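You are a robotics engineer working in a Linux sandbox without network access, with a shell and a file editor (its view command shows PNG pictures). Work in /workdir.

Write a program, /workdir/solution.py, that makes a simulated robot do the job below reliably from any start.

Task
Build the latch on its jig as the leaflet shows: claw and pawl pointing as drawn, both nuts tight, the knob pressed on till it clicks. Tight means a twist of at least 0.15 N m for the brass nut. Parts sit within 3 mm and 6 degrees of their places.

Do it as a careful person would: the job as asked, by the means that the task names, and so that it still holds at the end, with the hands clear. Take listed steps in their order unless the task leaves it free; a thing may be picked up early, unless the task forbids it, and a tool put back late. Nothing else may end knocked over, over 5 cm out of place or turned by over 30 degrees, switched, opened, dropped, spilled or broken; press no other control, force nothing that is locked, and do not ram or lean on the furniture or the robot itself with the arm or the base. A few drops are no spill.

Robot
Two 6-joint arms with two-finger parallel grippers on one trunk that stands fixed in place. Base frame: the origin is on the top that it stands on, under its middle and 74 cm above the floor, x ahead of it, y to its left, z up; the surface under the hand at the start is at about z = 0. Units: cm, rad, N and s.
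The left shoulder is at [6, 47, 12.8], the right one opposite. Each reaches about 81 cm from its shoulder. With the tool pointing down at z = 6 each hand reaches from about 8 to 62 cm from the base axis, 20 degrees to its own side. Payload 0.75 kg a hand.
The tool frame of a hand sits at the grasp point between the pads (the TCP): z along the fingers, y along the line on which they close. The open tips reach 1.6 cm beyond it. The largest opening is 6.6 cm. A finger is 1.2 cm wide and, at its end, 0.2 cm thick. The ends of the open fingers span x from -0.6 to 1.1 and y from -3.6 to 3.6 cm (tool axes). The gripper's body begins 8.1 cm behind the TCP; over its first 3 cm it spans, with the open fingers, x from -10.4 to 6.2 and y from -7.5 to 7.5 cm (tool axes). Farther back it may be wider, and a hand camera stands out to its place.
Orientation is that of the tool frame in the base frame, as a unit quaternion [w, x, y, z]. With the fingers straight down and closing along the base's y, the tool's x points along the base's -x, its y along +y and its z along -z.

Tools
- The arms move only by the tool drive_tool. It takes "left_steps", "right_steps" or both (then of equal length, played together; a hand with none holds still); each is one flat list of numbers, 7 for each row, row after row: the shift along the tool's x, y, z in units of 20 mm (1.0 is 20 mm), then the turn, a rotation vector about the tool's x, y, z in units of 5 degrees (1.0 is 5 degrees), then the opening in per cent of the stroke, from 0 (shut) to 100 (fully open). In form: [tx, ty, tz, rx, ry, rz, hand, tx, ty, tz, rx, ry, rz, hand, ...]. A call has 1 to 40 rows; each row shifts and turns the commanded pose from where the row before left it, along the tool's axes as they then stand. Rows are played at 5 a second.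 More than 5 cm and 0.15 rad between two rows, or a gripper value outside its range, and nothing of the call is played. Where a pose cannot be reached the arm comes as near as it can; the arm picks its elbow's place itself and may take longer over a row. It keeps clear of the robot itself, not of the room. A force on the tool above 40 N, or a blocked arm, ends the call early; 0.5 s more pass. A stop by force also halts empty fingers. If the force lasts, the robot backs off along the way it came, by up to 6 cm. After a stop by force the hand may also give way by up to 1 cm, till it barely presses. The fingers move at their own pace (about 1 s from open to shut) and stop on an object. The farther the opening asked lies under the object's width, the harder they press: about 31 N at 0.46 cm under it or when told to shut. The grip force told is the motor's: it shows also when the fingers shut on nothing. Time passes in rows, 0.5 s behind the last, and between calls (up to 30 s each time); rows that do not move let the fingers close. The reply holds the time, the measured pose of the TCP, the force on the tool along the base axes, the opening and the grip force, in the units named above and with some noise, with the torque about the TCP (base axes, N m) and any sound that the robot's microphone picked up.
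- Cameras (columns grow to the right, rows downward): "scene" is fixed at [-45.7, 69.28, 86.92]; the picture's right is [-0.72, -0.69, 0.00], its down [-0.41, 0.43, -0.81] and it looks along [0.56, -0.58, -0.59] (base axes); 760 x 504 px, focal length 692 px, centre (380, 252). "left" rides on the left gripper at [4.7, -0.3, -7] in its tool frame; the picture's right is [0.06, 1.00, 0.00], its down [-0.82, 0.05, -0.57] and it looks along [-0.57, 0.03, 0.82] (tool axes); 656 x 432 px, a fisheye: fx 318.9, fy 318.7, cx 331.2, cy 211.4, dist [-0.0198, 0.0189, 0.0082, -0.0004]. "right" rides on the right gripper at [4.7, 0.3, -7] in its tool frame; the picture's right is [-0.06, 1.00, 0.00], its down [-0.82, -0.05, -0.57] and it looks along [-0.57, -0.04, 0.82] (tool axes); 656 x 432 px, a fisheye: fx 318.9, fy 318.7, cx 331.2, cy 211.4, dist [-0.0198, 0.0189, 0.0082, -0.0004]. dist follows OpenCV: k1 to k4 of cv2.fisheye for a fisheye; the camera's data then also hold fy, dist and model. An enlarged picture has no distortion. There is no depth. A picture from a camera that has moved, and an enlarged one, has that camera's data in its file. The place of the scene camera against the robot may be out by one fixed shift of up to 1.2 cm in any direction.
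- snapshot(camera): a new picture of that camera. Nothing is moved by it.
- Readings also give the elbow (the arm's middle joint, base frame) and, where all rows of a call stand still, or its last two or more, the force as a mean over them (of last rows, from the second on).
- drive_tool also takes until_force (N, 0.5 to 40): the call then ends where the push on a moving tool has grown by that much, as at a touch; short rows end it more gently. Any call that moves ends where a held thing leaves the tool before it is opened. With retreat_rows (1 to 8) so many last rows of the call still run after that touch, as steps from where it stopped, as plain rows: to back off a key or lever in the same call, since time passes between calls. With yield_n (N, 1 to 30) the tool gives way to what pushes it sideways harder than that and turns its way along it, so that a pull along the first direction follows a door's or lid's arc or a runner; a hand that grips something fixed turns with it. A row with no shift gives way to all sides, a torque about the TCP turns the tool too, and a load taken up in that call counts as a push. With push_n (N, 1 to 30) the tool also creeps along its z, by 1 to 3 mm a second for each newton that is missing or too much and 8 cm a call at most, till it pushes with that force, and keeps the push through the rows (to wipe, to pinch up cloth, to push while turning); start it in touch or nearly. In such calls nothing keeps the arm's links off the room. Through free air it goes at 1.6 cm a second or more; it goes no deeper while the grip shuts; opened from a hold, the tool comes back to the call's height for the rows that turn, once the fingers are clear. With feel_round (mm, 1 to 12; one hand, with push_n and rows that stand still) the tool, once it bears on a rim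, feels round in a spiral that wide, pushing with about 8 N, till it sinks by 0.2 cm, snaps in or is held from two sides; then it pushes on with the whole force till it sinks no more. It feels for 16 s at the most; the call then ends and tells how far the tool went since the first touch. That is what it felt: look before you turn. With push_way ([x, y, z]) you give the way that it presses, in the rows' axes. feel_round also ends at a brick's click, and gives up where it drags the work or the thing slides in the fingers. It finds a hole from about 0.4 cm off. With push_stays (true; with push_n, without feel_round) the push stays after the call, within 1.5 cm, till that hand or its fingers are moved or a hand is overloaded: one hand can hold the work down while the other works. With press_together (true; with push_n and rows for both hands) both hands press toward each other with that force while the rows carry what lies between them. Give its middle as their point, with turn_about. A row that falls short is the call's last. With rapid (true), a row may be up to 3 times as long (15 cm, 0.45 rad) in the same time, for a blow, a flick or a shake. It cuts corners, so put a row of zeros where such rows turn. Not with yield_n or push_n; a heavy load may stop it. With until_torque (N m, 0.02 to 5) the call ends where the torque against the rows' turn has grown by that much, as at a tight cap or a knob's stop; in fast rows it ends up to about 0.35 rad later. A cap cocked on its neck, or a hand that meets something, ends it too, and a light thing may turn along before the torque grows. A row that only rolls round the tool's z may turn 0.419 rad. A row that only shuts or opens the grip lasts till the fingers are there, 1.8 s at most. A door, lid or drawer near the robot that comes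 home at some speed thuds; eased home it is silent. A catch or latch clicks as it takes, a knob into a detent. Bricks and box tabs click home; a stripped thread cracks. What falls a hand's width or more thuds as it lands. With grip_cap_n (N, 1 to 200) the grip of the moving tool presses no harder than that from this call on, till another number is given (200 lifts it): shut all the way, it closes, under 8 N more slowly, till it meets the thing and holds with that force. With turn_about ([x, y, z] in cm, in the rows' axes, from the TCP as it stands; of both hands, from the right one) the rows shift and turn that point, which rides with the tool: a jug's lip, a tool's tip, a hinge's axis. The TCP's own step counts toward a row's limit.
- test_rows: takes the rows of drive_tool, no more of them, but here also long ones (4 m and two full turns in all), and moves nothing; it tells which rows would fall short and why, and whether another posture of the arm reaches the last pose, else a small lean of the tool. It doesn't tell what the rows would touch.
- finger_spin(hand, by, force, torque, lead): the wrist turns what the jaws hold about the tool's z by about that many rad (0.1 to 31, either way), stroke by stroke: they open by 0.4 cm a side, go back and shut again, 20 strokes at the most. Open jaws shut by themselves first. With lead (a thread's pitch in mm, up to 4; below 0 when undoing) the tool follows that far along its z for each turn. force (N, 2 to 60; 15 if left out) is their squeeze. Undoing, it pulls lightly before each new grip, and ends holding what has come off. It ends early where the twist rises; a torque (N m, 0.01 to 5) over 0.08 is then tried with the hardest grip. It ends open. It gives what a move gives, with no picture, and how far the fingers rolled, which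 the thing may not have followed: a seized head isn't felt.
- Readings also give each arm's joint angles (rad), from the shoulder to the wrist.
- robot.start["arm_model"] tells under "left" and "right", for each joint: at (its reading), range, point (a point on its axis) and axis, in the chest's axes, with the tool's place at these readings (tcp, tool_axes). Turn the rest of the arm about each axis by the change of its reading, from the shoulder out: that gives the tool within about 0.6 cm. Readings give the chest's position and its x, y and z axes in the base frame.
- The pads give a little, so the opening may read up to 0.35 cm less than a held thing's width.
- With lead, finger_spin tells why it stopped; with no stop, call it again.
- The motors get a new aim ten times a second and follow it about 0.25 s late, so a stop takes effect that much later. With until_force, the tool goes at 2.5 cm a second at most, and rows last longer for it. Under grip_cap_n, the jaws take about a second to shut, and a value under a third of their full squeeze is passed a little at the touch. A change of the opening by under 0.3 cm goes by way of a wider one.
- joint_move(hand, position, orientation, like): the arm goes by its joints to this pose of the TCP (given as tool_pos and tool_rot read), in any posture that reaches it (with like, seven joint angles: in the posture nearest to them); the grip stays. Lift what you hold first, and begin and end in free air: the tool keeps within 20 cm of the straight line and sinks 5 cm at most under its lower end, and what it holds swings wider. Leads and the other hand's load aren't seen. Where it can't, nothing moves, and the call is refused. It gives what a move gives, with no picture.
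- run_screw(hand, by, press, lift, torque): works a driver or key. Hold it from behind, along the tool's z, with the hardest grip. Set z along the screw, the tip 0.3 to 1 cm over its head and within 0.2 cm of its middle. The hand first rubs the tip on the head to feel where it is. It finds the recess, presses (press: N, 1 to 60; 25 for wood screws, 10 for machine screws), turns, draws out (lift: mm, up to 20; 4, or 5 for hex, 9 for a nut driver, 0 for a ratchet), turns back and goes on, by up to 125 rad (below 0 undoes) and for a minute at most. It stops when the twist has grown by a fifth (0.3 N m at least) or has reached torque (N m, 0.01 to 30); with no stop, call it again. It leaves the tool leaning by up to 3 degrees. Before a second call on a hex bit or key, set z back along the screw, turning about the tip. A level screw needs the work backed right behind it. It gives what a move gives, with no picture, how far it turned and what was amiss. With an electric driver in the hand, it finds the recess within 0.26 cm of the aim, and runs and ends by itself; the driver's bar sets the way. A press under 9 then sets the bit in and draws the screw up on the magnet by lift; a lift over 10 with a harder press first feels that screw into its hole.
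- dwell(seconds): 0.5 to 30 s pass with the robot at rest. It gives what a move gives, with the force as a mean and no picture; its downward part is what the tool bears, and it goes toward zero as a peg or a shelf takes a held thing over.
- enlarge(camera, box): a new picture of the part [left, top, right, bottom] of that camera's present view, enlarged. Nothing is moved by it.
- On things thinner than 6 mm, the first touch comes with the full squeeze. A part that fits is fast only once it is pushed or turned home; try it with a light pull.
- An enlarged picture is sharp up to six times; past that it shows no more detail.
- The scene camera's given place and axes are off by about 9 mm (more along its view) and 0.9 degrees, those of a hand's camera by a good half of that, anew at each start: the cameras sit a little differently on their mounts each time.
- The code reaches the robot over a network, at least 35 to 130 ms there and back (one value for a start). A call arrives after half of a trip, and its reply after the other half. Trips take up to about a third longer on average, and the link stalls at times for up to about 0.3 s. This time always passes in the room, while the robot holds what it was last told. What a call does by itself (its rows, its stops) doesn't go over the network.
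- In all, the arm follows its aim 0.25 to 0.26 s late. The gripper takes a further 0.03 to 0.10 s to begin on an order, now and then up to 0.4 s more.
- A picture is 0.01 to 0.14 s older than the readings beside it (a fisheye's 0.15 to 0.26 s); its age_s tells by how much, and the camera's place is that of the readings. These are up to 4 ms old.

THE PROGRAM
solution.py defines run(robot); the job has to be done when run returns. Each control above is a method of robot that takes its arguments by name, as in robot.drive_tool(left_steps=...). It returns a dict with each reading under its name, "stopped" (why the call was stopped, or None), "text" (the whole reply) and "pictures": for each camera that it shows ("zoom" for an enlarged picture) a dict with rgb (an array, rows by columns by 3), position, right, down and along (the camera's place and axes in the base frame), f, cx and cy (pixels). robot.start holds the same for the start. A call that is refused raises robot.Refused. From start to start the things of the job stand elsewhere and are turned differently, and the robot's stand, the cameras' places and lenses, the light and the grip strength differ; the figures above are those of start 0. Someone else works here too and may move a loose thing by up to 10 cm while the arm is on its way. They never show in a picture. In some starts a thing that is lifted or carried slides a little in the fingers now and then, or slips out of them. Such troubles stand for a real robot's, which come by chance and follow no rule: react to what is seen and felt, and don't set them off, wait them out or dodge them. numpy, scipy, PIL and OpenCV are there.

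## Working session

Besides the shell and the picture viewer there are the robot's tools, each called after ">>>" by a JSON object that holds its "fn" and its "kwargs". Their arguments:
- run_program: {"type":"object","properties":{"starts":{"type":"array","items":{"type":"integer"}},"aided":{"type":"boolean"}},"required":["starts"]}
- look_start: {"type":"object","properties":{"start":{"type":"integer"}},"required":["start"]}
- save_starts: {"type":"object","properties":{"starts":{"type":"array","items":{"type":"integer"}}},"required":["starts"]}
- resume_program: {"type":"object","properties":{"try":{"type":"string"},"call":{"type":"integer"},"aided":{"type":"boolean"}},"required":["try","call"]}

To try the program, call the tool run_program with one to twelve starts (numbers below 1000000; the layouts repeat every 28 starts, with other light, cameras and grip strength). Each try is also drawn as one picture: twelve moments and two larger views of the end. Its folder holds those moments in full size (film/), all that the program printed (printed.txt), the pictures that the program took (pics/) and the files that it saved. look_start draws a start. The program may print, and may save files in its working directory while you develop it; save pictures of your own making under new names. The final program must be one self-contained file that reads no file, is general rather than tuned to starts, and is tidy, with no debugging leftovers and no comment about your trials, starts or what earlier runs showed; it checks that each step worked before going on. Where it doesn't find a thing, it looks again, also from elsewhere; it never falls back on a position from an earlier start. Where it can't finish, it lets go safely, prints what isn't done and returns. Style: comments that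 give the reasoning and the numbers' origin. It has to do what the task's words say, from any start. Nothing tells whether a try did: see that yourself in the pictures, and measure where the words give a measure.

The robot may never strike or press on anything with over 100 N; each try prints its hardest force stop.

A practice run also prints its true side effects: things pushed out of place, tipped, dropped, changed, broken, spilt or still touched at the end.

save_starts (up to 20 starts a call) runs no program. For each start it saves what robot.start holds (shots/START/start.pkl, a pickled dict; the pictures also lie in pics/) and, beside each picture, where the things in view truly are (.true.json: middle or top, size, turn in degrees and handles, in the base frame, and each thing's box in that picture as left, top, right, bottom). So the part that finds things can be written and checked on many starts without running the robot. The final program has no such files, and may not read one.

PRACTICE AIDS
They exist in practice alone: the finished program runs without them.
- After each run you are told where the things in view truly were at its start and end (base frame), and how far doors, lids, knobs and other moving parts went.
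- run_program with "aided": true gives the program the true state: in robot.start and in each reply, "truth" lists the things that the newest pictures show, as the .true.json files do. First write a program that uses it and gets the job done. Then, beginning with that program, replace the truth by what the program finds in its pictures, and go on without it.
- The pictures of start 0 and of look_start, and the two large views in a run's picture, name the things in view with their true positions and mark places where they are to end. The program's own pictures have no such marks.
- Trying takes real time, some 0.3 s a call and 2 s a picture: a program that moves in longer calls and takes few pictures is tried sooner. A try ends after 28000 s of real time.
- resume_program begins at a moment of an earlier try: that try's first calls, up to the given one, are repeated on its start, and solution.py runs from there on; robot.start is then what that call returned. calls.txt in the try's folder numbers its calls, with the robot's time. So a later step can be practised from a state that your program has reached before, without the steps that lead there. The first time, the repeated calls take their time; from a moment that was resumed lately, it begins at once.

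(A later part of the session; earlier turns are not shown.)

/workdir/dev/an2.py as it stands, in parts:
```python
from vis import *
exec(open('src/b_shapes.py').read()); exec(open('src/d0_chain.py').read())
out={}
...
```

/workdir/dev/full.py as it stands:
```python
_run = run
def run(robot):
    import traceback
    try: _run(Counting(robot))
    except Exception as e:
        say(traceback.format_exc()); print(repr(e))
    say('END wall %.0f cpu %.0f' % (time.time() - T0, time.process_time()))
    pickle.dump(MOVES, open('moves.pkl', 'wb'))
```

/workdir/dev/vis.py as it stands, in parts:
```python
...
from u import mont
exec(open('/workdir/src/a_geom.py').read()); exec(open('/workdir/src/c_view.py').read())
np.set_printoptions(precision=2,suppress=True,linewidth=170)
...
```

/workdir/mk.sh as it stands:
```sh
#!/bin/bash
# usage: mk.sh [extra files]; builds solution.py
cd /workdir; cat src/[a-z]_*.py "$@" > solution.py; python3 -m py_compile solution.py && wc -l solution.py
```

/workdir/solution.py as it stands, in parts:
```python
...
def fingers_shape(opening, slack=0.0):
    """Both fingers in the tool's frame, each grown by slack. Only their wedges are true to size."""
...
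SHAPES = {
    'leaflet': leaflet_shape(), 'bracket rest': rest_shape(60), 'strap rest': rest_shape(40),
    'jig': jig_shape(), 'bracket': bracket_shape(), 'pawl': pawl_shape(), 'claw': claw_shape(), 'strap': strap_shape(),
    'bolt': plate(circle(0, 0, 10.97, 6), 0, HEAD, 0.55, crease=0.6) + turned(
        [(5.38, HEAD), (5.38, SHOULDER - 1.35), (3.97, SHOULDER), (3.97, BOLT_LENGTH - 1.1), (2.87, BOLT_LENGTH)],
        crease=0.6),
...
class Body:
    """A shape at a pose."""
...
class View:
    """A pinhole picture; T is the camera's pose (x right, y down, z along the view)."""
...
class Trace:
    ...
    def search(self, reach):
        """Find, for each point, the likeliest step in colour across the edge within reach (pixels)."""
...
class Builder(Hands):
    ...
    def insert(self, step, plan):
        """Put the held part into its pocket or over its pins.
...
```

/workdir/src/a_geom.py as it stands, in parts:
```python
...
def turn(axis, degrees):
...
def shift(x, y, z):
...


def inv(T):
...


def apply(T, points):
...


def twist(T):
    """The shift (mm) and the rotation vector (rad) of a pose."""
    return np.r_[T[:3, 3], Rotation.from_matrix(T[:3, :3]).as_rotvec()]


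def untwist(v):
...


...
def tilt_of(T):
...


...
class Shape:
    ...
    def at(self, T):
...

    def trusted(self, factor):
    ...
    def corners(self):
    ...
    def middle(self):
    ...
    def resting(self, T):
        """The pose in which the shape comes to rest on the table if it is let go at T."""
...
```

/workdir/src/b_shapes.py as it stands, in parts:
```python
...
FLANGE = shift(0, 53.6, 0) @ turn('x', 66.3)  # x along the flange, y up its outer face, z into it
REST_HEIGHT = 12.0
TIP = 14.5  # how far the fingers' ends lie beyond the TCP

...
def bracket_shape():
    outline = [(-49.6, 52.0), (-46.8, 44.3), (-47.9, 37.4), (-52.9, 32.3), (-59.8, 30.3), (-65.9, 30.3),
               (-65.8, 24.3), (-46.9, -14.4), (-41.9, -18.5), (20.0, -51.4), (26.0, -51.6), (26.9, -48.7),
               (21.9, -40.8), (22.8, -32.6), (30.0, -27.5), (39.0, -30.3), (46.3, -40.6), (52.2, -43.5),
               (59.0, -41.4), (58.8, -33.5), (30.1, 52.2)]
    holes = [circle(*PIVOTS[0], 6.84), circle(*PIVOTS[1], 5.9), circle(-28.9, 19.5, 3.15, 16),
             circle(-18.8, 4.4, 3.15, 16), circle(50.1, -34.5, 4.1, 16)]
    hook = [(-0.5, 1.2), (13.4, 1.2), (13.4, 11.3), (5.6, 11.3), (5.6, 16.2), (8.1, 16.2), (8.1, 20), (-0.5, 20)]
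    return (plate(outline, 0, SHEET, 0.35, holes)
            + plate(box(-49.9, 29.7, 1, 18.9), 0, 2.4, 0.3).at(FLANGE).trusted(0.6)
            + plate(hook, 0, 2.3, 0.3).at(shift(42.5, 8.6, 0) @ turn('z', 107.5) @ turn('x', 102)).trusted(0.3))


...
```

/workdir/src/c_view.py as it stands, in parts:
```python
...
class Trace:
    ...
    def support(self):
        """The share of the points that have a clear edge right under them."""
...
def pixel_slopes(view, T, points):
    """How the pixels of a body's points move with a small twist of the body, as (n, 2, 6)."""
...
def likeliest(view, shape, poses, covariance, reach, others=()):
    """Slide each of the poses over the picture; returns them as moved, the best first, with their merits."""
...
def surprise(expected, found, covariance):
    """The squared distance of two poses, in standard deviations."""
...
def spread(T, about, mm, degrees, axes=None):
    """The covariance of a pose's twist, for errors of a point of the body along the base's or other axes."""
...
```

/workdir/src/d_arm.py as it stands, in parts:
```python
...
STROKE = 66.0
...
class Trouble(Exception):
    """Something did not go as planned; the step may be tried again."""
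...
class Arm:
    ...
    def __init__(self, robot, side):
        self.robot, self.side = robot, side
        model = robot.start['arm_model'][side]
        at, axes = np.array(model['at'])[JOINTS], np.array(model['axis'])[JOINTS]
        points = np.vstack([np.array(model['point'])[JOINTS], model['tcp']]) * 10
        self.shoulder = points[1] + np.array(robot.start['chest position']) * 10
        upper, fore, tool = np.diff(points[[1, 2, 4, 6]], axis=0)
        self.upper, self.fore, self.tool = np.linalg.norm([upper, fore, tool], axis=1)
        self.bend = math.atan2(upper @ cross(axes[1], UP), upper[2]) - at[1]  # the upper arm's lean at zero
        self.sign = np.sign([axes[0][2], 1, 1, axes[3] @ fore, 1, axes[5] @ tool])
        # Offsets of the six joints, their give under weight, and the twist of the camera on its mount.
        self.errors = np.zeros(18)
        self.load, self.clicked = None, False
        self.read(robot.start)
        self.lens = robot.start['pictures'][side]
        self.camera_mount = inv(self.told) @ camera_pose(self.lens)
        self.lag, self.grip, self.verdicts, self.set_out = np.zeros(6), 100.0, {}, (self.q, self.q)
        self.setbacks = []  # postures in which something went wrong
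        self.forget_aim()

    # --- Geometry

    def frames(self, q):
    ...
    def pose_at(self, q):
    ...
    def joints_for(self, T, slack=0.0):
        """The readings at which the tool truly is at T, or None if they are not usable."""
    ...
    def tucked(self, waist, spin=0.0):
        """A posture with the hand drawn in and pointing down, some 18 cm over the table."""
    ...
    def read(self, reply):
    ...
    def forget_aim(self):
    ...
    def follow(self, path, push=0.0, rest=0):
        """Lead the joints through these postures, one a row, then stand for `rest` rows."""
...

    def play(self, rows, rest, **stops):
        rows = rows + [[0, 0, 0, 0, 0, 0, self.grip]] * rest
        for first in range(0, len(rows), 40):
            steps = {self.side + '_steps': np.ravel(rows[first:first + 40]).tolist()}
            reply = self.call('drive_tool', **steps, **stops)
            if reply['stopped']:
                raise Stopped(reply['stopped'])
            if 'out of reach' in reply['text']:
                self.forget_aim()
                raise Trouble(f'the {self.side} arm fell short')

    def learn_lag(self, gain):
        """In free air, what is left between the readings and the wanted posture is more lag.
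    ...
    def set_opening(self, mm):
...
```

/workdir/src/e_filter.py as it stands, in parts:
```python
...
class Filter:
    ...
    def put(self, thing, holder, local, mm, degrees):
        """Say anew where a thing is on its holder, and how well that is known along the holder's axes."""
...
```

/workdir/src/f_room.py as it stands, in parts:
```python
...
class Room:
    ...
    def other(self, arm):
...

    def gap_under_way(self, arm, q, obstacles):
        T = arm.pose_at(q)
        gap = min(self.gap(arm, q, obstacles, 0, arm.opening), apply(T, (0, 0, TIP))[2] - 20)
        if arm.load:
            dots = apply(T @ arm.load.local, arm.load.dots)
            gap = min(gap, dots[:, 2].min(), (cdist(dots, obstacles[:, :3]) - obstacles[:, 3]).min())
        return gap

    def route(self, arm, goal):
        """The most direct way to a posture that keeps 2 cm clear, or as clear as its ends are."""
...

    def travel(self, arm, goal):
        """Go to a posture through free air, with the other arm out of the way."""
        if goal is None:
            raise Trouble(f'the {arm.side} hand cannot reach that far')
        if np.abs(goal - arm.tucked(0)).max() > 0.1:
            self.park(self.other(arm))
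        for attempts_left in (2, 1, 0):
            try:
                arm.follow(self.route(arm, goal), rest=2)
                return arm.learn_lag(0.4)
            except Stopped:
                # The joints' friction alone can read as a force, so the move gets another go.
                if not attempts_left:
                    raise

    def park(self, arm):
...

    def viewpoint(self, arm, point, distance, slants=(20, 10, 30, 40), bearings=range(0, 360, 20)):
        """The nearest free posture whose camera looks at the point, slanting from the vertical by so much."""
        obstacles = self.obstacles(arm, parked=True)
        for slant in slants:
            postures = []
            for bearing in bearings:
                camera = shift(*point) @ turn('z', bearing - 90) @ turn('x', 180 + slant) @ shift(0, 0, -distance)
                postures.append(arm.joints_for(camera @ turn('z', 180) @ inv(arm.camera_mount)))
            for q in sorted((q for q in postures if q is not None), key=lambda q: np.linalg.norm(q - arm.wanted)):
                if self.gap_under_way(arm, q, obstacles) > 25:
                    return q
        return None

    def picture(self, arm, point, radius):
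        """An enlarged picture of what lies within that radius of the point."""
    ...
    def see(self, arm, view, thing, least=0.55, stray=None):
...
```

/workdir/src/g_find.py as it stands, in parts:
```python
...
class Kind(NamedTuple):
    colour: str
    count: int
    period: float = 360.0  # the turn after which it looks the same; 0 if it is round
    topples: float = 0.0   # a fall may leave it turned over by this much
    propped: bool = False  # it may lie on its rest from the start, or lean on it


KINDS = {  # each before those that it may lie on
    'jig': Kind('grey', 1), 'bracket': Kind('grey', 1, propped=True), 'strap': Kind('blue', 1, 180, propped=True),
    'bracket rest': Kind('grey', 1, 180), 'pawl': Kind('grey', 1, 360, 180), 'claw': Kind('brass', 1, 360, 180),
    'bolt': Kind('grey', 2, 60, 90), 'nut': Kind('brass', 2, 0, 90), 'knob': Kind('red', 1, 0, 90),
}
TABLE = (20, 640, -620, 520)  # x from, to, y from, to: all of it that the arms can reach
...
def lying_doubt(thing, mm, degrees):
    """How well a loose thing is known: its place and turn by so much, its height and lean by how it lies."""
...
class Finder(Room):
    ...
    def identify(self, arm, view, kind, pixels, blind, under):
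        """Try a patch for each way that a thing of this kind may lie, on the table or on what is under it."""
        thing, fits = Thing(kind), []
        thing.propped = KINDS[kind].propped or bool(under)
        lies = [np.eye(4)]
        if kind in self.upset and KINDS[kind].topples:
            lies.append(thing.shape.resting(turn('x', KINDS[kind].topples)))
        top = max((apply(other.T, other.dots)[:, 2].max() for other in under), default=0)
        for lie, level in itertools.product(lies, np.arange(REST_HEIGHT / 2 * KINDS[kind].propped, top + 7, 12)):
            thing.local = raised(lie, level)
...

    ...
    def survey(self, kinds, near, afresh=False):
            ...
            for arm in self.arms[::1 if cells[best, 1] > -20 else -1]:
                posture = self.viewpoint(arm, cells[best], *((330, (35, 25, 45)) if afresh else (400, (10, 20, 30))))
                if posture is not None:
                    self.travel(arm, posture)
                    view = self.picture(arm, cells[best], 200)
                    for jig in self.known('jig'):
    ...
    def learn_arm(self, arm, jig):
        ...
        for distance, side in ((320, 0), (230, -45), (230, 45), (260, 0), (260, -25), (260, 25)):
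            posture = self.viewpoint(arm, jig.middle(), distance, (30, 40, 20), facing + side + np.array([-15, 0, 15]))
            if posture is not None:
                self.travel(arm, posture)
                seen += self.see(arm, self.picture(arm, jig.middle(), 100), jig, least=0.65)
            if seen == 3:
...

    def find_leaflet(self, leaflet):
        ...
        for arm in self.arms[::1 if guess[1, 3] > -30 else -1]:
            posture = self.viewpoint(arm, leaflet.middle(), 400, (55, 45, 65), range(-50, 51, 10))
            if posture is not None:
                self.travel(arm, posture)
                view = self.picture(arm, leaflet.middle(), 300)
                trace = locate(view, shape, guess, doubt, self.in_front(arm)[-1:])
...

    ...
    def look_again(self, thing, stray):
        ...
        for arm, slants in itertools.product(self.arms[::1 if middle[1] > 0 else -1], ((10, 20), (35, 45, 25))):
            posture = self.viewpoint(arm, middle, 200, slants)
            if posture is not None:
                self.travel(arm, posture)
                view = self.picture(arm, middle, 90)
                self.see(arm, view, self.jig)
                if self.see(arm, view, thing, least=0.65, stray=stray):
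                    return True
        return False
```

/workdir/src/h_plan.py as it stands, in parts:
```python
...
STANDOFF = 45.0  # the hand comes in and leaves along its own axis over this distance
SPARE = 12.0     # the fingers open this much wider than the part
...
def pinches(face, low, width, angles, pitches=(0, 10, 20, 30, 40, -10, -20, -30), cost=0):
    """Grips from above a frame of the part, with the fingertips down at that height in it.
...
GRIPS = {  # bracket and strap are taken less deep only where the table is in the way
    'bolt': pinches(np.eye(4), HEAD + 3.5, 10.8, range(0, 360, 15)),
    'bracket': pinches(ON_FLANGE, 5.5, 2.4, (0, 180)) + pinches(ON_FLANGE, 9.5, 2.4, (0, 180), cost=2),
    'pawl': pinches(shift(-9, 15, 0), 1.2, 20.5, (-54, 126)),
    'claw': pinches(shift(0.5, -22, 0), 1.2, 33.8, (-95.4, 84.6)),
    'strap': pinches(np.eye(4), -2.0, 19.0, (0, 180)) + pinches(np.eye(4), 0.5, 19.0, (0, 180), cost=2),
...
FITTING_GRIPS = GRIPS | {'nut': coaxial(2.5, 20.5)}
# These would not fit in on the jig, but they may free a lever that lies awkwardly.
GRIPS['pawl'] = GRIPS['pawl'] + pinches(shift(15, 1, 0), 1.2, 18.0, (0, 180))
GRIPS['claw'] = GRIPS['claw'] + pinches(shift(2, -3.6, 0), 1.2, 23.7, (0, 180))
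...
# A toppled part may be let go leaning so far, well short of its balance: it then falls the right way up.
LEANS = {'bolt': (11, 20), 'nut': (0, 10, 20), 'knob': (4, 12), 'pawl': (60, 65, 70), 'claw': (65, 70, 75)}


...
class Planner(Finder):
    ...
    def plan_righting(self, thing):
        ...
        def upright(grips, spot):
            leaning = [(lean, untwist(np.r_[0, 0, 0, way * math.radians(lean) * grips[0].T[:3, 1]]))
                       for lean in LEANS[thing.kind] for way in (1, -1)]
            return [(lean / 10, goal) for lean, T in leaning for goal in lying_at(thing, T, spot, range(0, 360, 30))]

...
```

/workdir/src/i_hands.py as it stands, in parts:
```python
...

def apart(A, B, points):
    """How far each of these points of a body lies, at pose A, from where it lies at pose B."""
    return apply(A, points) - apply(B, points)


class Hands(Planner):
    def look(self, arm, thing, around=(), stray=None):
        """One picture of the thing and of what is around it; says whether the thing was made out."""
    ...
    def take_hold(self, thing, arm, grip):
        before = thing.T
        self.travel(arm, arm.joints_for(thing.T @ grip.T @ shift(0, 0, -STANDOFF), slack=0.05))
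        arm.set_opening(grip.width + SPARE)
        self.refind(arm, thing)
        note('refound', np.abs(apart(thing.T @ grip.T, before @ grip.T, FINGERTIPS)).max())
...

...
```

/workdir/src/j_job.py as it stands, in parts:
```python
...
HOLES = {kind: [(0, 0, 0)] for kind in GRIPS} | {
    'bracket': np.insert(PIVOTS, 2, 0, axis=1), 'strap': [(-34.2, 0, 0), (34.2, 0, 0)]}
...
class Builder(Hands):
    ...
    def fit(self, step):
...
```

```bash
cd /workdir && cp -r src /tmp/src_before_ctx && python3 - <<'E'
import re
def sub(f, a, b, n=1):
    s = open(f).read(); assert s.count(a) == n, (f, a, s.count(a)); open(f, 'w').write(s.replace(a, b))

# standing rows cannot fall short in a way that matters
sub('src/d_arm.py', """    def play(self, rows, rest, **stops):
        rows = rows + [[0, 0, 0, 0, 0, 0, self.grip]] * rest
""", """    def play(self, moves, rest, **stops):
        rows = moves + [[0, 0, 0, 0, 0, 0, self.grip]] * rest
""")
sub('src/d_arm.py', """                self.forget_aim()
                raise Trouble(f'the {self.side} arm fell short')
""", """                self.forget_aim()
                if moves:  # a wrist that stands wound up against a tight nut is told to fall short, too
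                    raise Trouble(f'the {self.side} arm fell short')
""")

# fingers: narrower before a way, wider after it
sub('src/f_room.py', """    def travel(self, arm, goal):
        \"\"\"Go to a posture through free air, with the other arm out of the way.\"\"\"
        if goal is None:
            raise Trouble(f'the {arm.side} hand cannot reach that far')
        if np.abs(goal - arm.tucked(0)).max() > 0.1:
            self.park(self.other(arm))
        for attempts_left in (2, 1, 0):
            try:
                arm.follow(self.route(arm, goal), rest=2)
                return arm.learn_lag(0.4)
            except Stopped:
                # The joints' friction alone can read as a force, so the move gets another go.
                if not attempts_left:
                    raise
""", """    def travel(self, arm, goal, opening=None):
        \"\"\"Go to a posture through free air, with the other arm out of the way.

        Empty fingers take the given opening: a narrower one before they set out, a wider one once they are there.
        \"\"\"
        if goal is None:
            raise Trouble(f'the {arm.side} hand cannot reach that far')
        if np.abs(goal - arm.tucked(0)).max() > 0.1:
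            self.park(self.other(arm))
        change = 0.0 if opening is None or arm.load else opening - arm.opening
        if change < -1:
            arm.set_opening(opening)
        for attempts_left in (2, 1, 0):
            try:
                arm.follow(self.route(arm, goal), rest=2)
                break
            except Stopped:
                # The joints' friction alone can read as a force, so the move gets another go.
                if not attempts_left:
                    raise
        arm.learn_lag(0.4)
        if change > 1:
            arm.set_opening(opening)
""")
sub('src/f_room.py', """    def gap_under_way(self, arm, q, obstacles):
        T = arm.pose_at(q)
        gap = min(self.gap(arm, q, obstacles, 0, arm.opening), apply(T, (0, 0, TIP))[2] - 20)
""", """    def gap_under_way(self, arm, q, obstacles, opening=0.0):
        T = arm.pose_at(q)
        gap = min(self.gap(arm, q, obstacles, 0, max(arm.opening, opening)), apply(T, (0, 0, TIP))[2] - 20)
""")
sub('src/f_room.py', """    def viewpoint(self, arm, point, distance, slants=(20, 10, 30, 40), bearings=range(0, 360, 20)):
        \"\"\"The nearest free posture whose camera looks at the point, slanting from the vertical by so much.\"\"\"
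""", """    def face(self, arm, point, distance, slants, bearings=range(0, 360, 20)):
        \"\"\"Go to the nearest free posture whose camera looks at the point, slanting from the vertical by so much.

        The fingers open wide, or they would hide the middle of the picture. Says whether there is such a posture.
        \"\"\"
""")
sub('src/f_room.py', """                if self.gap_under_way(arm, q, obstacles) > 25:
                    return q
        return None
""", """                if self.gap_under_way(arm, q, obstacles, STROKE) > 25:
                    self.travel(arm, q, STROKE)
                    return True
        return False
""")
sub('src/g_find.py', """                posture = self.viewpoint(arm, cells[best], *((330, (35, 25, 45)) if afresh else (400, (10, 20, 30))))
                if posture is not None:
                    self.travel(arm, posture)
""", """                if self.face(arm, cells[best], *((330, (35, 25, 45)) if afresh else (400, (10, 20, 30)))):
""")
sub('src/g_find.py', """            posture = self.viewpoint(arm, jig.middle(), distance, (30, 40, 20), facing + side + np.array([-15, 0, 15]))
            if posture is not None:
                self.travel(arm, posture)
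""", """            if self.face(arm, jig.middle(), distance, (30, 40, 20), facing + side + np.array([-15, 0, 15])):
""")
sub('src/g_find.py', """            posture = self.viewpoint(arm, leaflet.middle(), 400, (55, 45, 65), range(-50, 51, 10))
            if posture is not None:
                self.travel(arm, posture)
""", """            if self.face(arm, leaflet.middle(), 400, (55, 45, 65), range(-50, 51, 10)):
""")
sub('src/g_find.py', """            posture = self.viewpoint(arm, middle, 200, slants)
            if posture is not None:
                self.travel(arm, posture)
                view = self.picture(arm, middle, 90)
                self.see(arm, view, self.jig)
                if self.see(arm, view, thing, least=0.65, stray=stray):
                    return True
        return False
""", """            if self.face(arm, middle, 200, slants):
                view = self.picture(arm, middle, 90)
                self.see(arm, view, self.jig)
                if self.see(arm, view, thing, least=0.65, stray=stray):
                    self.lay_flat(thing)
                    return True
        return False

    def lay_flat(self, thing):
        \"\"\"A part that is seen within 3.5 mm of flat on the table lies so: nothing that could prop it is that thin.\"\"\"
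        flat = thing.shape.resting(thing.T)
        if thing.propped and not thing.holder and np.abs(apart(thing.T, flat, thing.dots)[:, 2]).max() < 3.5:
            thing.propped = False
            self.filter.put(thing, None, flat, *lying_doubt(thing, 2, 2))
""")
sub('src/i_hands.py', """def apart(A, B, points):
    \"\"\"How far each of these points of a body lies, at pose A, from where it lies at pose B.\"\"\"
    return apply(A, points) - apply(B, points)


""", "")
sub('src/a_geom.py', """def twist(T):
""", """def apart(A, B, points):
    \"\"\"How far each of these points of a body lies, at pose A, from where it lies at pose B.\"\"\"
    return apply(A, points) - apply(B, points)


def twist(T):
""")
sub('src/i_hands.py', """        self.travel(arm, arm.joints_for(thing.T @ grip.T @ shift(0, 0, -STANDOFF), slack=0.05))
        arm.set_opening(grip.width + SPARE)
""", """        self.travel(arm, arm.joints_for(thing.T @ grip.T @ shift(0, 0, -STANDOFF), slack=0.05), grip.width + SPARE)
""")

# hook pinch
sub('src/b_shapes.py', """REST_HEIGHT = 12.0
""", """HOOK = shift(42.5, 8.6, 0) @ turn('z', 107.5) @ turn('x', 102)  # likewise, for the bracket's spring hook
REST_HEIGHT = 12.0
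""")
sub('src/b_shapes.py', """.at(shift(42.5, 8.6, 0) @ turn('z', 107.5) @ turn('x', 102)).trusted(0.3))""", """.at(HOOK).trusted(0.3))""")
sub('src/h_plan.py', """# These would not fit in on the jig, but they may free a lever that lies awkwardly.
""", """# These would not fit in on the jig, but they may free a part that lies awkwardly.
GRIPS['bracket'] = GRIPS['bracket'] + pinches(HOOK @ turn('x', -90) @ shift(5, -1.15, 0), 5, 2.3, (0, 180), cost=6)
""")

# upside-down knob
sub('src/g_find.py', """    topples: float = 0.0   # a fall may leave it turned over by this much
""", """    topples: tuple = ()    # a fall may leave it turned over by these angles
""")
sub('src/g_find.py', """    'bracket rest': Kind('grey', 1, 180), 'pawl': Kind('grey', 1, 360, 180), 'claw': Kind('brass', 1, 360, 180),
    'bolt': Kind('grey', 2, 60, 90), 'nut': Kind('brass', 2, 0, 90), 'knob': Kind('red', 1, 0, 90),
""", """    'bracket rest': Kind('grey', 1, 180), 'pawl': Kind('grey', 1, 360, (180,)), 'claw': Kind('brass', 1, 360, (180,)),
    'bolt': Kind('grey', 2, 60, (90,)), 'nut': Kind('brass', 2, 0, (90,)), 'knob': Kind('red', 1, 0, (90, 180)),
""")
sub('src/g_find.py', """        if kind in self.upset and KINDS[kind].topples:
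            lies.append(thing.shape.resting(turn('x', KINDS[kind].topples)))
""", """        if kind in self.upset:
            lies += [thing.shape.resting(turn('x', angle)) for angle in KINDS[kind].topples]
""")
sub('src/h_plan.py', """LEANS = {'bolt': (11, 20), 'nut': (0, 10, 20), 'knob': (4, 12), 'pawl': (60, 65, 70), 'claw': (65, 70, 75)}
""", """# A knob that stands on its cap is first laid on its side.
LEANS = {'bolt': (11, 20), 'nut': (0, 10, 20), 'knob': (4, 12, 100), 'pawl': (60, 65, 70), 'claw': (65, 70, 75)}
""")
sub('src/h_plan.py', """                       for lean in LEANS[thing.kind] for way in (1, -1)]
""", """                       for lean in LEANS[thing.kind] if lean < tilt_of(thing.T) - 45 for way in (1, -1)]
""")
E
grep -n "viewpoint" src/*.py dev/log.py; ./mk.sh dev/log.py dev/full.py; cat dev/q5.py; grep -n "knob" runs/027_start58/log.txt | head -30 | cut -c1-220
```

```text
2319 solution.py
import sys,time; sys.path.insert(0,'/workdir')
import solution as S, numpy as np, json, pickle,glob
from solution import *
class R:
    Refused=Exception
    start=pickle.load(open('/workdir/shots/0/start.pkl','rb'))
    def test_rows(self,**k): return {'text':'','stopped':None}
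b=restore('/workdir/runs/025_start37/cp_right_bolt.pkl',Counting(R()))
b.park=lambda a:None; b.clearance=0.0
t=b.known('bracket')[0]
print(t.T, [(x.kind,x.middle().round()) for x in b.things])
for arm in b.arms:
    ob=b.obstacles(arm,ignore=[t],parked=True)
    for g in GRIPS['bracket']:
        tool=t.T@g.T
        q=arm.joints_for(tool)
        print(arm.side,'cost %.1f'%g.cost,tool[:3,3].round(),tool[:3,2].round(2),None if q is None else q.round(2),'%.2f'%b.effort(arm,t.T,g,ob,STANDOFF), [round(b.effort(arm,goal,g,ob,39),1) for c,goal in b.goals(STEPS[2])])
print(b.plan(t,t.T,b.goals(STEPS[2]),GRIPS['bracket']))
print(b.plan_relay(t,b.goals(STEPS[2])))
28:   57 patch knob 0.00 0.00 0.95 1.00
29:   57   v10 l knob ok sup 0.94 shown 1.00 sur 0 [ 0.8  -2.62 -2.4 ] [ 0.01  0.01 -0.  ] post 0.94 | true [1.9 1.9 0. ] yaw 0 tilt 0
763: 1232 PLAN knob left 1.97 1.00 0.13
764: 1244   v110 l knob ok sup 0.97 shown 1.00 sur 1 [-1.31  1.54  1.01] [ 0.02 -0.01  0.  ] post 0.97 | true [ 3.1 -1.6 -0. ] yaw -0 tilt 0
768: 1248   v111 l knob ok sup 0.97 shown 1.00 sur 4 [ 0.05 -0.58  0.3 ] [-0.01 -0.07 -0.  ] post 0.97 | true [ 3.  -1.1 -0. ] yaw -0 tilt 0
772: 1255 grip knob 16.60 18.00 [ 0.9   0.63 -0.05 -0.    0.   -0.  ]
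773: 1257   v112 l knob ok sup 0.95 shown 0.77 sur 1 [-0.19 -0.45  0.63] [-0.03  0.1  -0.  ] post 0.95 | true [ 2.1 -1.2  0.2] yaw -0 tilt 0
774: 1257 load knob 16.60 [ 0.25  0.45 -0.1 ] [-0.08 -0.05 -0.04]
775: 1261 DROP knob from [400.92  -8.95  79.77]
776: 1264 RECOVER Missing('the knob is lost from sight')
779: 1282 patch knob 0.00 0.00 0.58 1.00
780: 1282   v114 r knob ok sup 0.60 shown 1.00 sur 0 [ 0.18  0.07 -0.72] [ 0.01 -0.03  0.  ] post 0.59 | true [2.4 0.3 0. ] yaw 0 tilt 180
782: 1286   v115 r knob NO sup 0.57 shown 1.00 sur 0 [-0.64 -0.07  0.68] [-0. -0.  0.]  | true [2.4 0.3 0. ] yaw 0 tilt 180
784: 1290   v116 r knob NO sup 0.39 shown 1.00 sur 2 [-0.67 -0.1   2.61] [-0.02  0.09  0.  ]  | true [2.5 0.3 0. ] yaw -0 tilt 180
785: 1304   v117 l knob NO sup 0.52 shown 0.81 sur 0 [-1.01  0.89  0.92] [-0.04  0.03 -0.  ]  | true [2.5 0.3 0. ] yaw -0 tilt 180
786: 1307   v118 l knob NO sup 0.48 shown 0.74 sur 2 [-1.22  0.57  2.7 ] [-0.04  0.04  0.01]  | true [2.5 0.3 0. ] yaw -0 tilt 180
797: 1541 patch knob 0.00 0.00 0.57 1.00
798: 1541 patch knob 86.05 0.00 0.63 1.00
799: 1541   v128 l knob ok sup 0.78 shown 1.00 sur 6 [ -2.    -6.92 -12.67] [ 1.25 -0.49 -0.8 ] post 0.47 | true [4.1 4.2 4.4] yaw -0 tilt 180
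801: 1554   v129 r knob NO sup 0.24 shown 1.00 sur 1 [ 3.11 -0.75 -0.45] [-0.39 -0.06 -2.69]  | true [4.1 4.2 4.4] yaw -0 tilt 180
803: 1558   v130 r knob NO sup 0.23 shown 1.00 sur 4 [-0.02  8.24  0.24] [-0.05  0.    4.85]  | true [4.1 4.2 4.4] yaw 0 tilt 180
804: 1572   v131 l knob NO sup 0.41 shown 0.44 sur 10 [ 7.03 10.39  1.13] [-0.08  0.03  1.51]  | true [4.1 4.2 4.4] yaw 0 tilt 180
805: 1576   v132 l knob NO sup 0.35 shown 0.52 sur 5 [2.39 8.67 0.46] [ 1.04 -0.27 -0.27]  | true [4.1 4.2 4.4] yaw 0 tilt 180
809: 1609 patch knob 86.05 0.00 0.82 0.69
810: 1609   v136 r knob ok sup 0.85 shown 0.71 sur 0 [-0.24 -3.05  3.  ] [ 0.07 -0.03  0.44] post 0.83 | true [ 0.7 -7.1  4.2] yaw -0 tilt 180
812: 1614   v137 r knob NO sup 0.30 shown 1.00 sur 1 [-2.25 -1.73  0.34] [ 0.09 -0.02 -7.07]  | true [ 0.7 -7.1  4.2] yaw -0 tilt 180
813: 1619   v138 r knob NO sup 0.26 shown 1.00 sur 8 [-9.31 -7.14  0.76] [-0.23  0.19  3.71]  | true [ 0.7 -7.1  4.2] yaw -0 tilt 180
814: 1633   v139 l knob NO sup 0.28 shown 0.75 sur 2 [ 1.62 -2.11  1.16] [-0.75  0.14  8.2 ]  | true [ 0.7 -7.1  4.2] yaw -0 tilt 180
816: 1637   v140 l knob NO sup 0.34 shown 0.75 sur 1 [-3.89 -1.52  0.35] [ 0.57 -0.09  3.78]  | true [ 0.7 -7.1  4.2] yaw -0 tilt 180
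823: 1744 RECOVER Trouble('the knob is not to be found')
```

```bash
cd /workdir && sed -i 's/if lean < tilt_of(thing.T) - 45 for way/if lean < tilt_of(thing.T) - 10 for way/' src/h_plan.py && ./mk.sh dev/log.py dev/full.py && cat dev/st.py && python3 dev/st.py 025 027 | cut -c1-250 | head -120
```

```text
2319 solution.py
import re,glob,sys,numpy as np
np.set_printoptions(precision=1,suppress=True)
for f in sorted(sum((glob.glob('/workdir/runs/%s_*/log.txt'%r) for r in sys.argv[1:]),[])):
    L=open(f).read().split('\n'); last={}
    for i,l in enumerate(L):
        m=re.search(r'v(\d+) ([lr]) (\w+) ok sup (\S+) shown (\S+) sur (\S+) \[(.*?)\] \[(.*?)\] post \S+ \| true \[(.*?)\] yaw (\S+) tilt (\S+)',l)
        if not m: continue
        k=m[3]; d=np.array(m[7].split(),float); r=np.array(m[8].split(),float); t=np.array(m[9].split(),float)
        if 'STRAYED' in L[i-1]:
            held='load' in L[i+1]
            s=L[i-1].split()
            p=last.get(k)
            print(f.split('/')[3][4:].ljust(9),'v'+m[1].ljust(3),k.ljust(7),'held' if held else 'lies',s[-2],s[-1],'moved %4.1f mm %4.1f deg'%(np.linalg.norm(d),np.linalg.norm(r)),'| offset change', (t-p[0]) if p else None,'yaw',p and p[1],m[10],'tilt',p and p[2],m[11])
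        last[k]=(t,m[10],m[11])
start35   v52  pawl    held 0.77 0.83 moved  1.0 mm  2.0 deg | offset change [-0.3  0.5 -1. ] yaw 0 1 tilt 1 1
start35   v67  strap   held 0.77 0.88 moved  0.8 mm  0.9 deg | offset change [-0.6 -0.9 -0.2] yaw 0 -0 tilt 0 1
start36   v39  bolt    held 0.80 0.91 moved  0.3 mm  2.1 deg | offset change [-0.8  0.1  0.1] yaw 0 1 tilt 1 1
start36   v62  pawl    held 0.82 0.89 moved  0.9 mm  1.5 deg | offset change [-0.7 -1.9  0.5] yaw 1 1 tilt 0 1
start36   v70  claw    held 0.71 0.90 moved  0.9 mm  0.9 deg | offset change [-0.4  0.6 -0.3] yaw 0 -0 tilt 0 1
start36   v110 pawl    lies 0.79 0.84 moved  0.8 mm  0.8 deg | offset change [-0.6 -0.3 -0.2] yaw 1 2 tilt 0 0
start37   v15  bolt    held 0.44 0.71 moved 16.0 mm  8.9 deg | offset change [ 1.7  0.5 -4.7] yaw -0 4 tilt 0 1
start37   v16  bolt    held 0.71 0.82 moved  5.0 mm  6.3 deg | offset change [-1.  -0.5  4.9] yaw 4 1 tilt 1 6
start37   v24  bolt    held 0.78 0.83 moved  4.2 mm  1.0 deg | offset change [-0.8  1.  -3.1] yaw 0 0 tilt 1 1
start37   v26  bolt    held 0.83 0.88 moved  1.5 mm  2.0 deg | offset change [1.  0.5 1.8] yaw -0 0 tilt 1 1
start37   v46  bolt    held 0.75 0.83 moved  1.8 mm  7.5 deg | offset change [-1.1 -1.1  0.8] yaw 0 1 tilt 3 3
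start37   v55  bolt    held 0.87 0.92 moved  0.9 mm  0.8 deg | offset change [0.7 0.  0.3] yaw -1 -2 tilt 0 1
start37   v56  bolt    held 0.80 0.86 moved  0.6 mm  3.1 deg | offset change [0.  0.9 0.3] yaw -2 2 tilt 1 1
start41   v40  bracket held 0.88 0.92 moved  2.8 mm  0.7 deg | offset change [-0.4 -0.5 -1.8] yaw 1 1 tilt 1 1
start41   v85  pawl    held 0.82 0.88 moved  0.5 mm  1.8 deg | offset change [0.1 0.  0. ] yaw 1 2 tilt 1 2
start41   v129 knob    held 0.63 0.90 moved  1.0 mm  0.9 deg | offset change [ 0.6 -0.1  0. ] yaw 0 0 tilt 0 0
start48   v24  claw    held 0.65 0.85 moved  1.5 mm  0.5 deg | offset change [-1.9 -1.2  0.7] yaw -117 -4 tilt 179 75
start48   v26  bolt    lies 0.85 0.93 moved  0.2 mm 13.0 deg | offset change [0.6 0.  0. ] yaw 0 -0 tilt 0 0
start48   v43  bracket held 0.43 0.87 moved  8.9 mm  1.6 deg | offset change [-1.   1.7 -3.3] yaw 1 0 tilt 8 5
start48   v44  bracket held 0.83 0.87 moved  2.2 mm  4.7 deg | offset change [ 0.6 -0.6  2. ] yaw 0 0 tilt 5 5
start48   v50  pawl    held 0.78 0.83 moved  4.1 mm  4.5 deg | offset change [ 1.4 -0.4 -2.2] yaw 1 1 tilt 0 1
start48   v51  pawl    held 0.42 0.88 moved  4.2 mm  3.0 deg | offset change [-1.4 -0.2  1.1] yaw 1 2 tilt 1 5
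start50   v43  pawl    held 0.84 0.61 moved  5.3 mm  4.2 deg | offset change [-1.3  2.6  4.4] yaw 1 1 tilt 0 1
start50   v44  pawl    held 0.62 0.88 moved  5.7 mm  2.8 deg | offset change [-0.1 -2.6 -3.1] yaw 1 1 tilt 1 2
start50   v90  knob    held 0.86 0.91 moved  1.0 mm  2.8 deg | offset change [-0.8  0.6  0.6] yaw 0 0 tilt 0 0
start37   v41  bracket lies 0.64 0.84 moved  9.2 mm 14.3 deg | offset change [-1.3  0.4  9. ] yaw 1 -0 tilt 11 11
start37   v52  pawl    held 0.83 0.87 moved  2.2 mm  1.4 deg | offset change [-0.6 -0.2 -2.3] yaw 1 0 tilt 0 0
start37   v55  pawl    held 0.75 0.81 moved  0.4 mm  2.6 deg | offset change [0.5 0.5 0.7] yaw 1 2 tilt 1 1
start56   v38  bolt    held 0.75 0.87 moved  1.0 mm  0.7 deg | offset change [ 0.1 -0.4 -0.2] yaw -19 -1 tilt 101 11
start56   v55  bracket lies 0.85 0.91 moved  0.9 mm  2.1 deg | offset change [0.5 0.  0.6] yaw -1 -0 tilt 7 7
start57   v48  pawl    held 0.56 0.85 moved  4.3 mm  3.8 deg | offset change [ 1.8 -1.6  0.1] yaw -0 1 tilt 0 4
start57   v106 nut     held 0.35 0.87 moved  1.9 mm  0.6 deg | offset change [ 0.8 -1.8 -0.4] yaw 0 -0 tilt 0 1
start57   v113 nut     held 0.83 0.99 moved  1.7 mm  0.3 deg | offset change [-0.4  1.6 -0.7] yaw 0 -0 tilt 90 180
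start58   v63  pawl    held 0.73 0.79 moved  1.3 mm  1.8 deg | offset change [-1.1 -0.5  2.2] yaw -0 1 tilt 0 1
start58   v80  strap   held 0.79 0.84 moved  0.7 mm  1.4 deg | offset change [-0.2  0.   0.3] yaw -1 -0 tilt 0 0
start59   v17  bolt    held 0.79 0.92 moved  1.2 mm  3.6 deg | offset change [ 0.4  1.1 -1.3] yaw -0 -3 tilt 0 1
start59   v25  bolt    held 0.83 0.88 moved  0.7 mm  2.4 deg | offset change [-0.5  0.8  0.3] yaw -1 -3 tilt 0 0
start60   v33  bolt    held 0.69 0.86 moved  1.3 mm  0.6 deg | offset change [-0.5  0.  -0.8] yaw -18 -1 tilt 101 11
start63   v45  bolt    held 0.82 0.86 moved  2.5 mm  0.9 deg | offset change [-1.4 -0.9  0. ] yaw 20 17 tilt 102 102
start63   v80  pawl    lies 0.84 0.89 moved  1.0 mm  0.1 deg | offset change [-0.5  0.8  0. ] yaw 2 2 tilt 0 0
start63   v95  claw    held 0.86 0.92 moved  1.0 mm  0.2 deg | offset change [-2.4  0.1 -0.7] yaw 0 1 tilt 0 0
start63   v126 nut     held 0.96 0.97 moved  2.0 mm  0.3 deg | offset change [ 0.2  0.8 -1.2] yaw 0 -0 tilt 0 1
start66   v38  bracket held 0.80 0.88 moved  1.8 mm  1.1 deg | offset change [ 0.4 -0.7  1.7] yaw 0 -0 tilt 7 7
start66   v52  pawl    held 0.79 0.81 moved  2.6 mm  1.2 deg | offset change [ 0.1 -0.4 -0.8] yaw 15 9 tilt 163 163
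start66   v53  pawl    held 0.62 0.72 moved  1.6 mm  1.6 deg | offset change [-5.2 -3.2 -0.5] yaw 9 17 tilt 163 60
start66   v58  pawl    held 0.79 0.85 moved  1.2 mm  3.1 deg | offset change [ 1.9  2.1 -1.2] yaw 1 2 tilt 1 1
start66   v91  strap   lies 0.63 0.80 moved  6.5 mm  5.5 deg | offset change [-1.2  0.2  6.3] yaw 1 1 tilt 0 0
start67   v31  bolt    held 0.87 0.92 moved  1.0 mm  1.4 deg | offset change [-0.3  1.1 -0.5] yaw -0 0 tilt 1 1
start67   v52  bolt    lies 0.81 0.91 moved  2.1 mm 12.3 deg | offset change [0.7 0.2 0. ] yaw 0 3 tilt 0 0
start67   v55  bolt    held 0.52 0.93 moved  3.2 mm  3.4 deg | offset change [-1.7 -0.1  0.1] yaw 0 -1 tilt 0 1
start67   v76  bolt    lies 0.60 0.65 moved  7.6 mm 19.0 deg | offset change [ 3.9 -2.1 -5. ] yaw -3 1 tilt 1 32
start67   v77  bolt    lies 0.80 0.92 moved  5.3 mm 12.4 deg | offset change [-4.   2.3  2.4] yaw 1 -1 tilt 32 32
start67   v78  bolt    lies 0.84 0.92 moved  1.6 mm  2.4 deg | offset change [-0.3  0.6  1.1] yaw -1 2 tilt 32 32
start67   v80  bolt    held 0.75 0.86 moved  1.5 mm  1.6 deg | offset change [0.4 0.1 2. ] yaw -1 1 tilt 32 1
start67   v88  bracket held 0.88 0.95 moved  0.5 mm  1.1 deg | offset change [-0.3  1.7  0.4] yaw -1 -1 tilt 8 1
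start67   v104 pawl    held 0.76 0.83 moved  0.9 mm  1.2 deg | offset change [-0.9 -0.9 -1.1] yaw 0 1 tilt 1 1
```

```bash
cd /workdir && cat > dev/sb.py <<'E'
# stray bench: perturb good held-part observations and see whether the fit comes back
import sys,time,glob,pickle; sys.path.insert(0,'/workdir')
import solution as S, numpy as np, cv2
from solution import *
locate=S._locate
def load(pat='027'):
    out=[]
    for f in sorted(glob.glob('/workdir/runs/%s_*/cases.pkl'%pat)):
        with open(f,'rb') as h:
            while True:
                try: c=pickle.load(h)
                except EOFError: break
                c['run']=f.split('/')[3]; out.append(c)
    return out
def setup(c):
    v=View.__new__(View); v.T=v.told=c['viewT']; v.rgb=cv2.imdecode(c['rgb'],1); v.size=np.array(v.rgb.shape[1::-1]); v.f=c['f']; v.centre=c['centre']; v.cache={}
    others=[Body(SHAPES[k] if k else fingers_shape(c['opening'],slack=0.7),T) for k,T in c['others'] if k!='leaflet']
    return v,others
if __name__=='__main__':
    cs=load(); print(len(cs))
    import collections
    print(collections.Counter((c['kind'],c['ok']) for c in cs))
E
python3 dev/sb.py; grep -h "^ *[0-9]* load" runs/02[345]_*/log.txt runs/027_*/log.txt runs/01[89]_*/log.txt runs/02[0-2]_*/log.txt| python3 -c "
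import sys,re,numpy as np
for l in sys.stdin:
    m=re.search(r'load (\w+) (\S+) \[(.*?)\] \[(.*?)\]',l)
    d=np.array(m[3].split(),float); r=np.array(m[4].split(),float)
    if np.linalg.norm(d)>4.5: print(m[1],m[2],d,r)
"
```

```text
521
Counter({('bolt', True): 189, ('nut', True): 81, ('bracket', True): 68, ('claw', True): 53, ('pawl', True): 50, ('knob', True): 45, ('strap', True): 35})
pawl 19.90 [-4.91  0.56  2.26] [-0.26  6.61 -2.18]
bolt 6.10 [ 1.93 -0.1   6.71] [ 0.02 -5.46 -3.69]
bolt 6.00 [-2.82 -0.54  5.02] [ 1.03  2.22 -1.52]
bracket 2.70 [-1.82  0.64  9.59] [-2.12  0.66 -0.3 ]
pawl 20.80 [-2.34 -0.28  5.89] [  0.26 -11.23  -2.69]
bracket 2.40 [-4.24 -0.78  5.23] [0.75 0.2  1.02]
bracket 2.90 [-6.4  -1.51 26.94] [ 4.51 -2.76 -0.35]
bolt 6.30 [ 1.53  0.4  15.82] [-0.05 -5.87 -6.63]
bolt 6.30 [-1.82  0.81  4.43] [ 0.12  5.36 -3.31]
bracket 1.70 [-3.78 -0.94  8.09] [ 0.81 -1.14 -0.8 ]
pawl 20.40 [0.52 2.67 4.54] [ 0.17 -1.29 -3.95]
pawl 20.40 [ 0.03  2.66 -4.92] [ 1.45 -2.4   0.03]
bracket 2.40 [ 1.99 -0.47  4.12] [1.54 5.63 0.14]
nut 18.80 [ 8.31  0.1  11.42] [ -2.18 -18.47   0.1 ]
nut 18.90 [ 7.39  1.21 17.15] [-2.54 41.95  0.24]
```

```bash
cd /workdir && cat > dev/sb2.py <<'E'
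import sys; sys.path.insert(0,'/workdir/dev')
from sb import *
def old(view,shape,T,local,S,stray,others,least=0.6):
    trace = locate(view, shape, T, S, others); st=0
    if (trace.support() < 0.9 or surprise(T, trace.body.T, S) > 16):
        wide = S + spread(local, shape.middle(), *stray)
        moved = locate(view, shape, T, wide, others)
        better = moved.support() > trace.support() + 0.04 and surprise(T, moved.body.T, S) > 6
        if moved.support() > least and (better or surprise(T, trace.body.T, S) > 16):
            trace, S = moved, wide; st=1
    return trace, S, st, not (trace.support() < least or trace.shown < 0.12 or surprise(T, trace.body.T, S) > 40)
def bench(fn,step=4,slide=True,verbose=False):
    cs=load(); rng=np.random.default_rng(1); res=[]; t0=time.time()
    for c in cs[::step]:
        if np.abs(twist(inv(c['T'])@c['after'])[:3]).max()>1.5: continue
        v,others=setup(c); shape=SHAPES[c['kind']]; true=c['after']; hand=c['T']@inv(c['local'])
        d=np.r_[rng.normal(0,4),rng.normal(0,.4),rng.uniform(3,18),np.radians(rng.normal(0,[1,7,2]))]
        if not slide: d*=0
        m=apply(c['local'],shape.middle())
        local=shift(*m)@inv(untwist(d))@shift(*-m)@c['local']
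        T=hand@local
        tr,S_,st,ok=fn(v,shape,T,local,c['S'],c['stray'],others)
        if not ok: tr,S_,st,ok=fn(v,shape,T,local,c['S'],1.8*np.array(c['stray']),others)
        e=apart(tr.body.T,true,[shape.middle()]+list(np.array(HOLES[c['kind']])))
        e=np.linalg.norm(e,axis=1).max()
        res.append((c['kind'],ok,e,st,tr.support()))
        if verbose and (e>2.5 or not ok): print(c['run'],c['no'],c['kind'],d[:3].round(1),np.degrees(d[3:]).round(0),'ok',ok,'st',st,'err %.1f sup %.2f'%(e,tr.support()),flush=True)
    e=np.array([r[2] for r in res]); ok=np.array([r[1] for r in res]); st=np.array([r[3] for r in res])
    print(fn.__name__,'slide' if slide else 'still','n',len(res),'notok',(~ok).sum(),'strayed',(st>0).sum(),'err>1.5',(e>1.5).sum(),'>2.5',(e>2.5).sum(),'>5',(e>5).sum(),'median %.2f'%np.median(e),'t %.1f'%((time.time()-t0)/len(res)),flush=True)
    return res
if __name__=='__main__':
    bench(old,4,True,True)
E
OMP_NUM_THREADS=1 timeout 550 python3 dev/sb2.py
```

```text
027_start57 90 strap [-2.5  0.1 17.1] [ 1. 14.  0.] ok True st 1 err 11.4 sup 0.65
027_start58 23 bolt [ 2.2 -0.4 15.9] [ 2. -7.  1.] ok True st 1 err 4.6 sup 0.83
027_start58 27 bolt [-2.7 -0.   4.1] [ 2. -7. -1.] ok True st 0 err 4.5 sup 0.81
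027_start58 45 bolt [-1.3 -0.1  3.7] [-1. -9.  1.] ok True st 0 err 4.0 sup 0.80
027_start59 30 bolt [ 0.5  0.1 11.3] [ 1. 12. -1.] ok True st 1 err 4.1 sup 0.84
027_start63 35 bolt [ 4.   0.5 14.7] [-1. -8.  0.] ok True st 1 err 3.4 sup 0.80
027_start66 19 bolt [-2.1  0.  17. ] [ 2.  1. -4.] ok True st 1 err 10.1 sup 0.66
027_start66 23 bolt [ 1.6  0.8 16. ] [ 1.  0. -4.] ok True st 1 err 10.5 sup 0.65
027_start66 30 bolt [-7.2 -0.5 16.4] [ 0.  5. -1.] ok True st 1 err 4.1 sup 0.74
027_start67 38 bolt [-1.3  0.7 10.1] [-0.  7. -2.] ok True st 1 err 5.5 sup 0.85
027_start67 120 strap [-9.2  0.8  9.9] [ 2. 11.  1.] ok True st 1 err 6.7 sup 0.63
old slide n 125 notok 0 strayed 121 err>1.5 19 >2.5 11 >5 5 median 0.62 t 1.3
```

```bash
cd /workdir && cat > dev/sb3.py <<'E'
import sys; sys.path.insert(0,'/workdir/dev')
from sb2 import *
def locate2(view, shape, expected, covariance, others=()):
    points = np.vstack([shape.middle(), shape.corners()[::len(shape.corners()) // 30 + 1]])
    G = pixel_slopes(view, expected, points)
    place, form = (math.sqrt(np.einsum('nij,jk,nik->n', g, covariance, g).max()) for g in (G[:1], G - G[0]))
    if place + form < 3.5:
        return fit(view, Body(shape, expected), expected, covariance, others, max(4, 2.6 * (place + form)))
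    def merit(trace):
        return trace.support() - 0.004 * surprise(expected, trace.body.T, covariance)
    gain = covariance @ G[0].T @ np.linalg.inv(G[0] @ covariance @ G[0].T + np.eye(2))
    scatter = np.linalg.cholesky(covariance).T @ (np.eye(6) - gain @ G[0]).T
    random, centre, traces = np.random.default_rng(0), expected, []
    for width in (1.2, 0.8, 0.4)[:1 + 2 * (form > 4)]:
        draws = width * random.standard_normal((int(min(form ** 1.5, 60)), 6)) @ scatter
        guesses = [centre] + [centre @ untwist(draw) for draw in draws]
        slid = likeliest(view, shape, guesses, covariance, min(3 * place + 4, 200) if not traces else 24, others)
        starts = zip([T for _, T in slid[:2] + slid], (6, 6, 12, 12, 17, 17)[:2 + int(form)])
        traces += [fit(view, Body(shape, T), expected, covariance, others, reach) for T, reach in starts]
        traces.append(fit(view, Body(shape, max(traces, key=merit).body.T), expected, covariance, others, 12))
        best = max(traces, key=merit); centre = best.body.T
        if best.support() > 0.88: break
    return best
def graded(view,shape,T,local,S,stray,others,least=0.6):
    trace = locate2(view, shape, T, S, others); st=0; S0=S
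    def merit(trace,C): return trace.support() - 0.004 * surprise(T, trace.body.T, C)
    score=merit(trace,S)
    for part,price in ((0.25,0.03),(1,0.08)):
        if score>0.92-price: break
        wide = S0 + spread(local, shape.middle(), *stray)*part**2
        moved = locate2(view, shape, T, wide, others)
        if merit(moved,wide)-price>score and moved.support()>least and surprise(T, moved.body.T, S0) > 6:
            trace,S,st,score=moved,wide,part,merit(moved,wide)-price
    return trace, S, st, not (trace.support() < least or trace.shown < 0.12 or surprise(T, trace.body.T, S) > 40)
if __name__=='__main__':
    bench(graded,4,True,True)
E
OMP_NUM_THREADS=1 timeout 570 python3 dev/sb3.py
```

```text
027_start56 16 bolt [-3.2  0.3  3.4] [ 1. -2. -3.] ok True st 0.25 err 2.6 sup 0.92
027_start57 16 bolt [-0.5  0.3  8.1] [ 0. -6. -3.] ok True st 0.25 err 2.6 sup 0.97
027_start58 27 bolt [-2.7 -0.   4.1] [ 2. -7. -1.] ok True st 0 err 4.6 sup 0.83
027_start58 45 bolt [-1.3 -0.1  3.7] [-1. -9.  1.] ok True st 0.25 err 3.1 sup 0.86
027_start61 15 bolt [-2.7  0.2  8.8] [ 2. -0.  2.] ok True st 0.25 err 5.1 sup 0.89
027_start61 22 bolt [-3.6 -0.1  8.8] [ 1.  4. -2.] ok True st 0 err 8.9 sup 0.87
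027_start63 18 bolt [1.  0.2 7. ] [ 0.  4. -1.] ok True st 0.25 err 3.9 sup 0.91
027_start66 23 bolt [ 1.6  0.8 16. ] [ 1.  0. -4.] ok True st 1 err 10.5 sup 0.65
027_start67 34 bolt [-3.4  0.2  6.3] [ 3. 13. -0.] ok True st 0 err 5.9 sup 0.84
graded slide n 125 notok 0 strayed 120 err>1.5 18 >2.5 9 >5 4 median 0.51 t 4.4
```

```bash
cd /workdir && cat > dev/sb4.py <<'E'
import sys; sys.path.insert(0,'/workdir/dev')
from sb3 import *
import sb2
def old2(view,shape,T,local,S,stray,others,least=0.6):
    trace = locate(view, shape, T, S, others); st=0
    if (trace.support() < 0.9 or surprise(T, trace.body.T, S) > 16):
        wide = S + spread(local, shape.middle(), *stray)
        moved = locate2(view, shape, T, wide, others)
        better = moved.support() > trace.support() + 0.04 and surprise(T, moved.body.T, S) > 6
        if moved.support() > least and (better or surprise(T, trace.body.T, S) > 16):
            trace, S = moved, wide; st=1
    return trace, S, st, not (trace.support() < least or trace.shown < 0.12 or surprise(T, trace.body.T, S) > 40)
if __name__=='__main__':
    if sys.argv[1]=='a': bench(old2,4,True,True)
    else:
        bench(old,4,False,True); bench(old2,4,False,True); bench(graded,4,False,True)
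E
(OMP_NUM_THREADS=1 timeout 570 python3 dev/sb4.py a > /tmp/a.txt &  OMP_NUM_THREADS=1 timeout 570 python3 dev/sb4.py b > /tmp/b.txt; wait); cat /tmp/a.txt /tmp/b.txt
```

```text
027_start58 27 bolt [-2.7 -0.   4.1] [ 2. -7. -1.] ok True st 1 err 4.9 sup 0.86
027_start58 45 bolt [-1.3 -0.1  3.7] [-1. -9.  1.] ok True st 0 err 4.0 sup 0.80
027_start66 23 bolt [ 1.6  0.8 16. ] [ 1.  0. -4.] ok True st 1 err 10.5 sup 0.65
old2 slide n 125 notok 0 strayed 122 err>1.5 13 >2.5 3 >5 1 median 0.47 t 2.6
old still n 125 notok 0 strayed 5 err>1.5 0 >2.5 0 >5 0 median 0.14 t 1.4
old2 still n 125 notok 0 strayed 4 err>1.5 0 >2.5 0 >5 0 median 0.14 t 1.9
```

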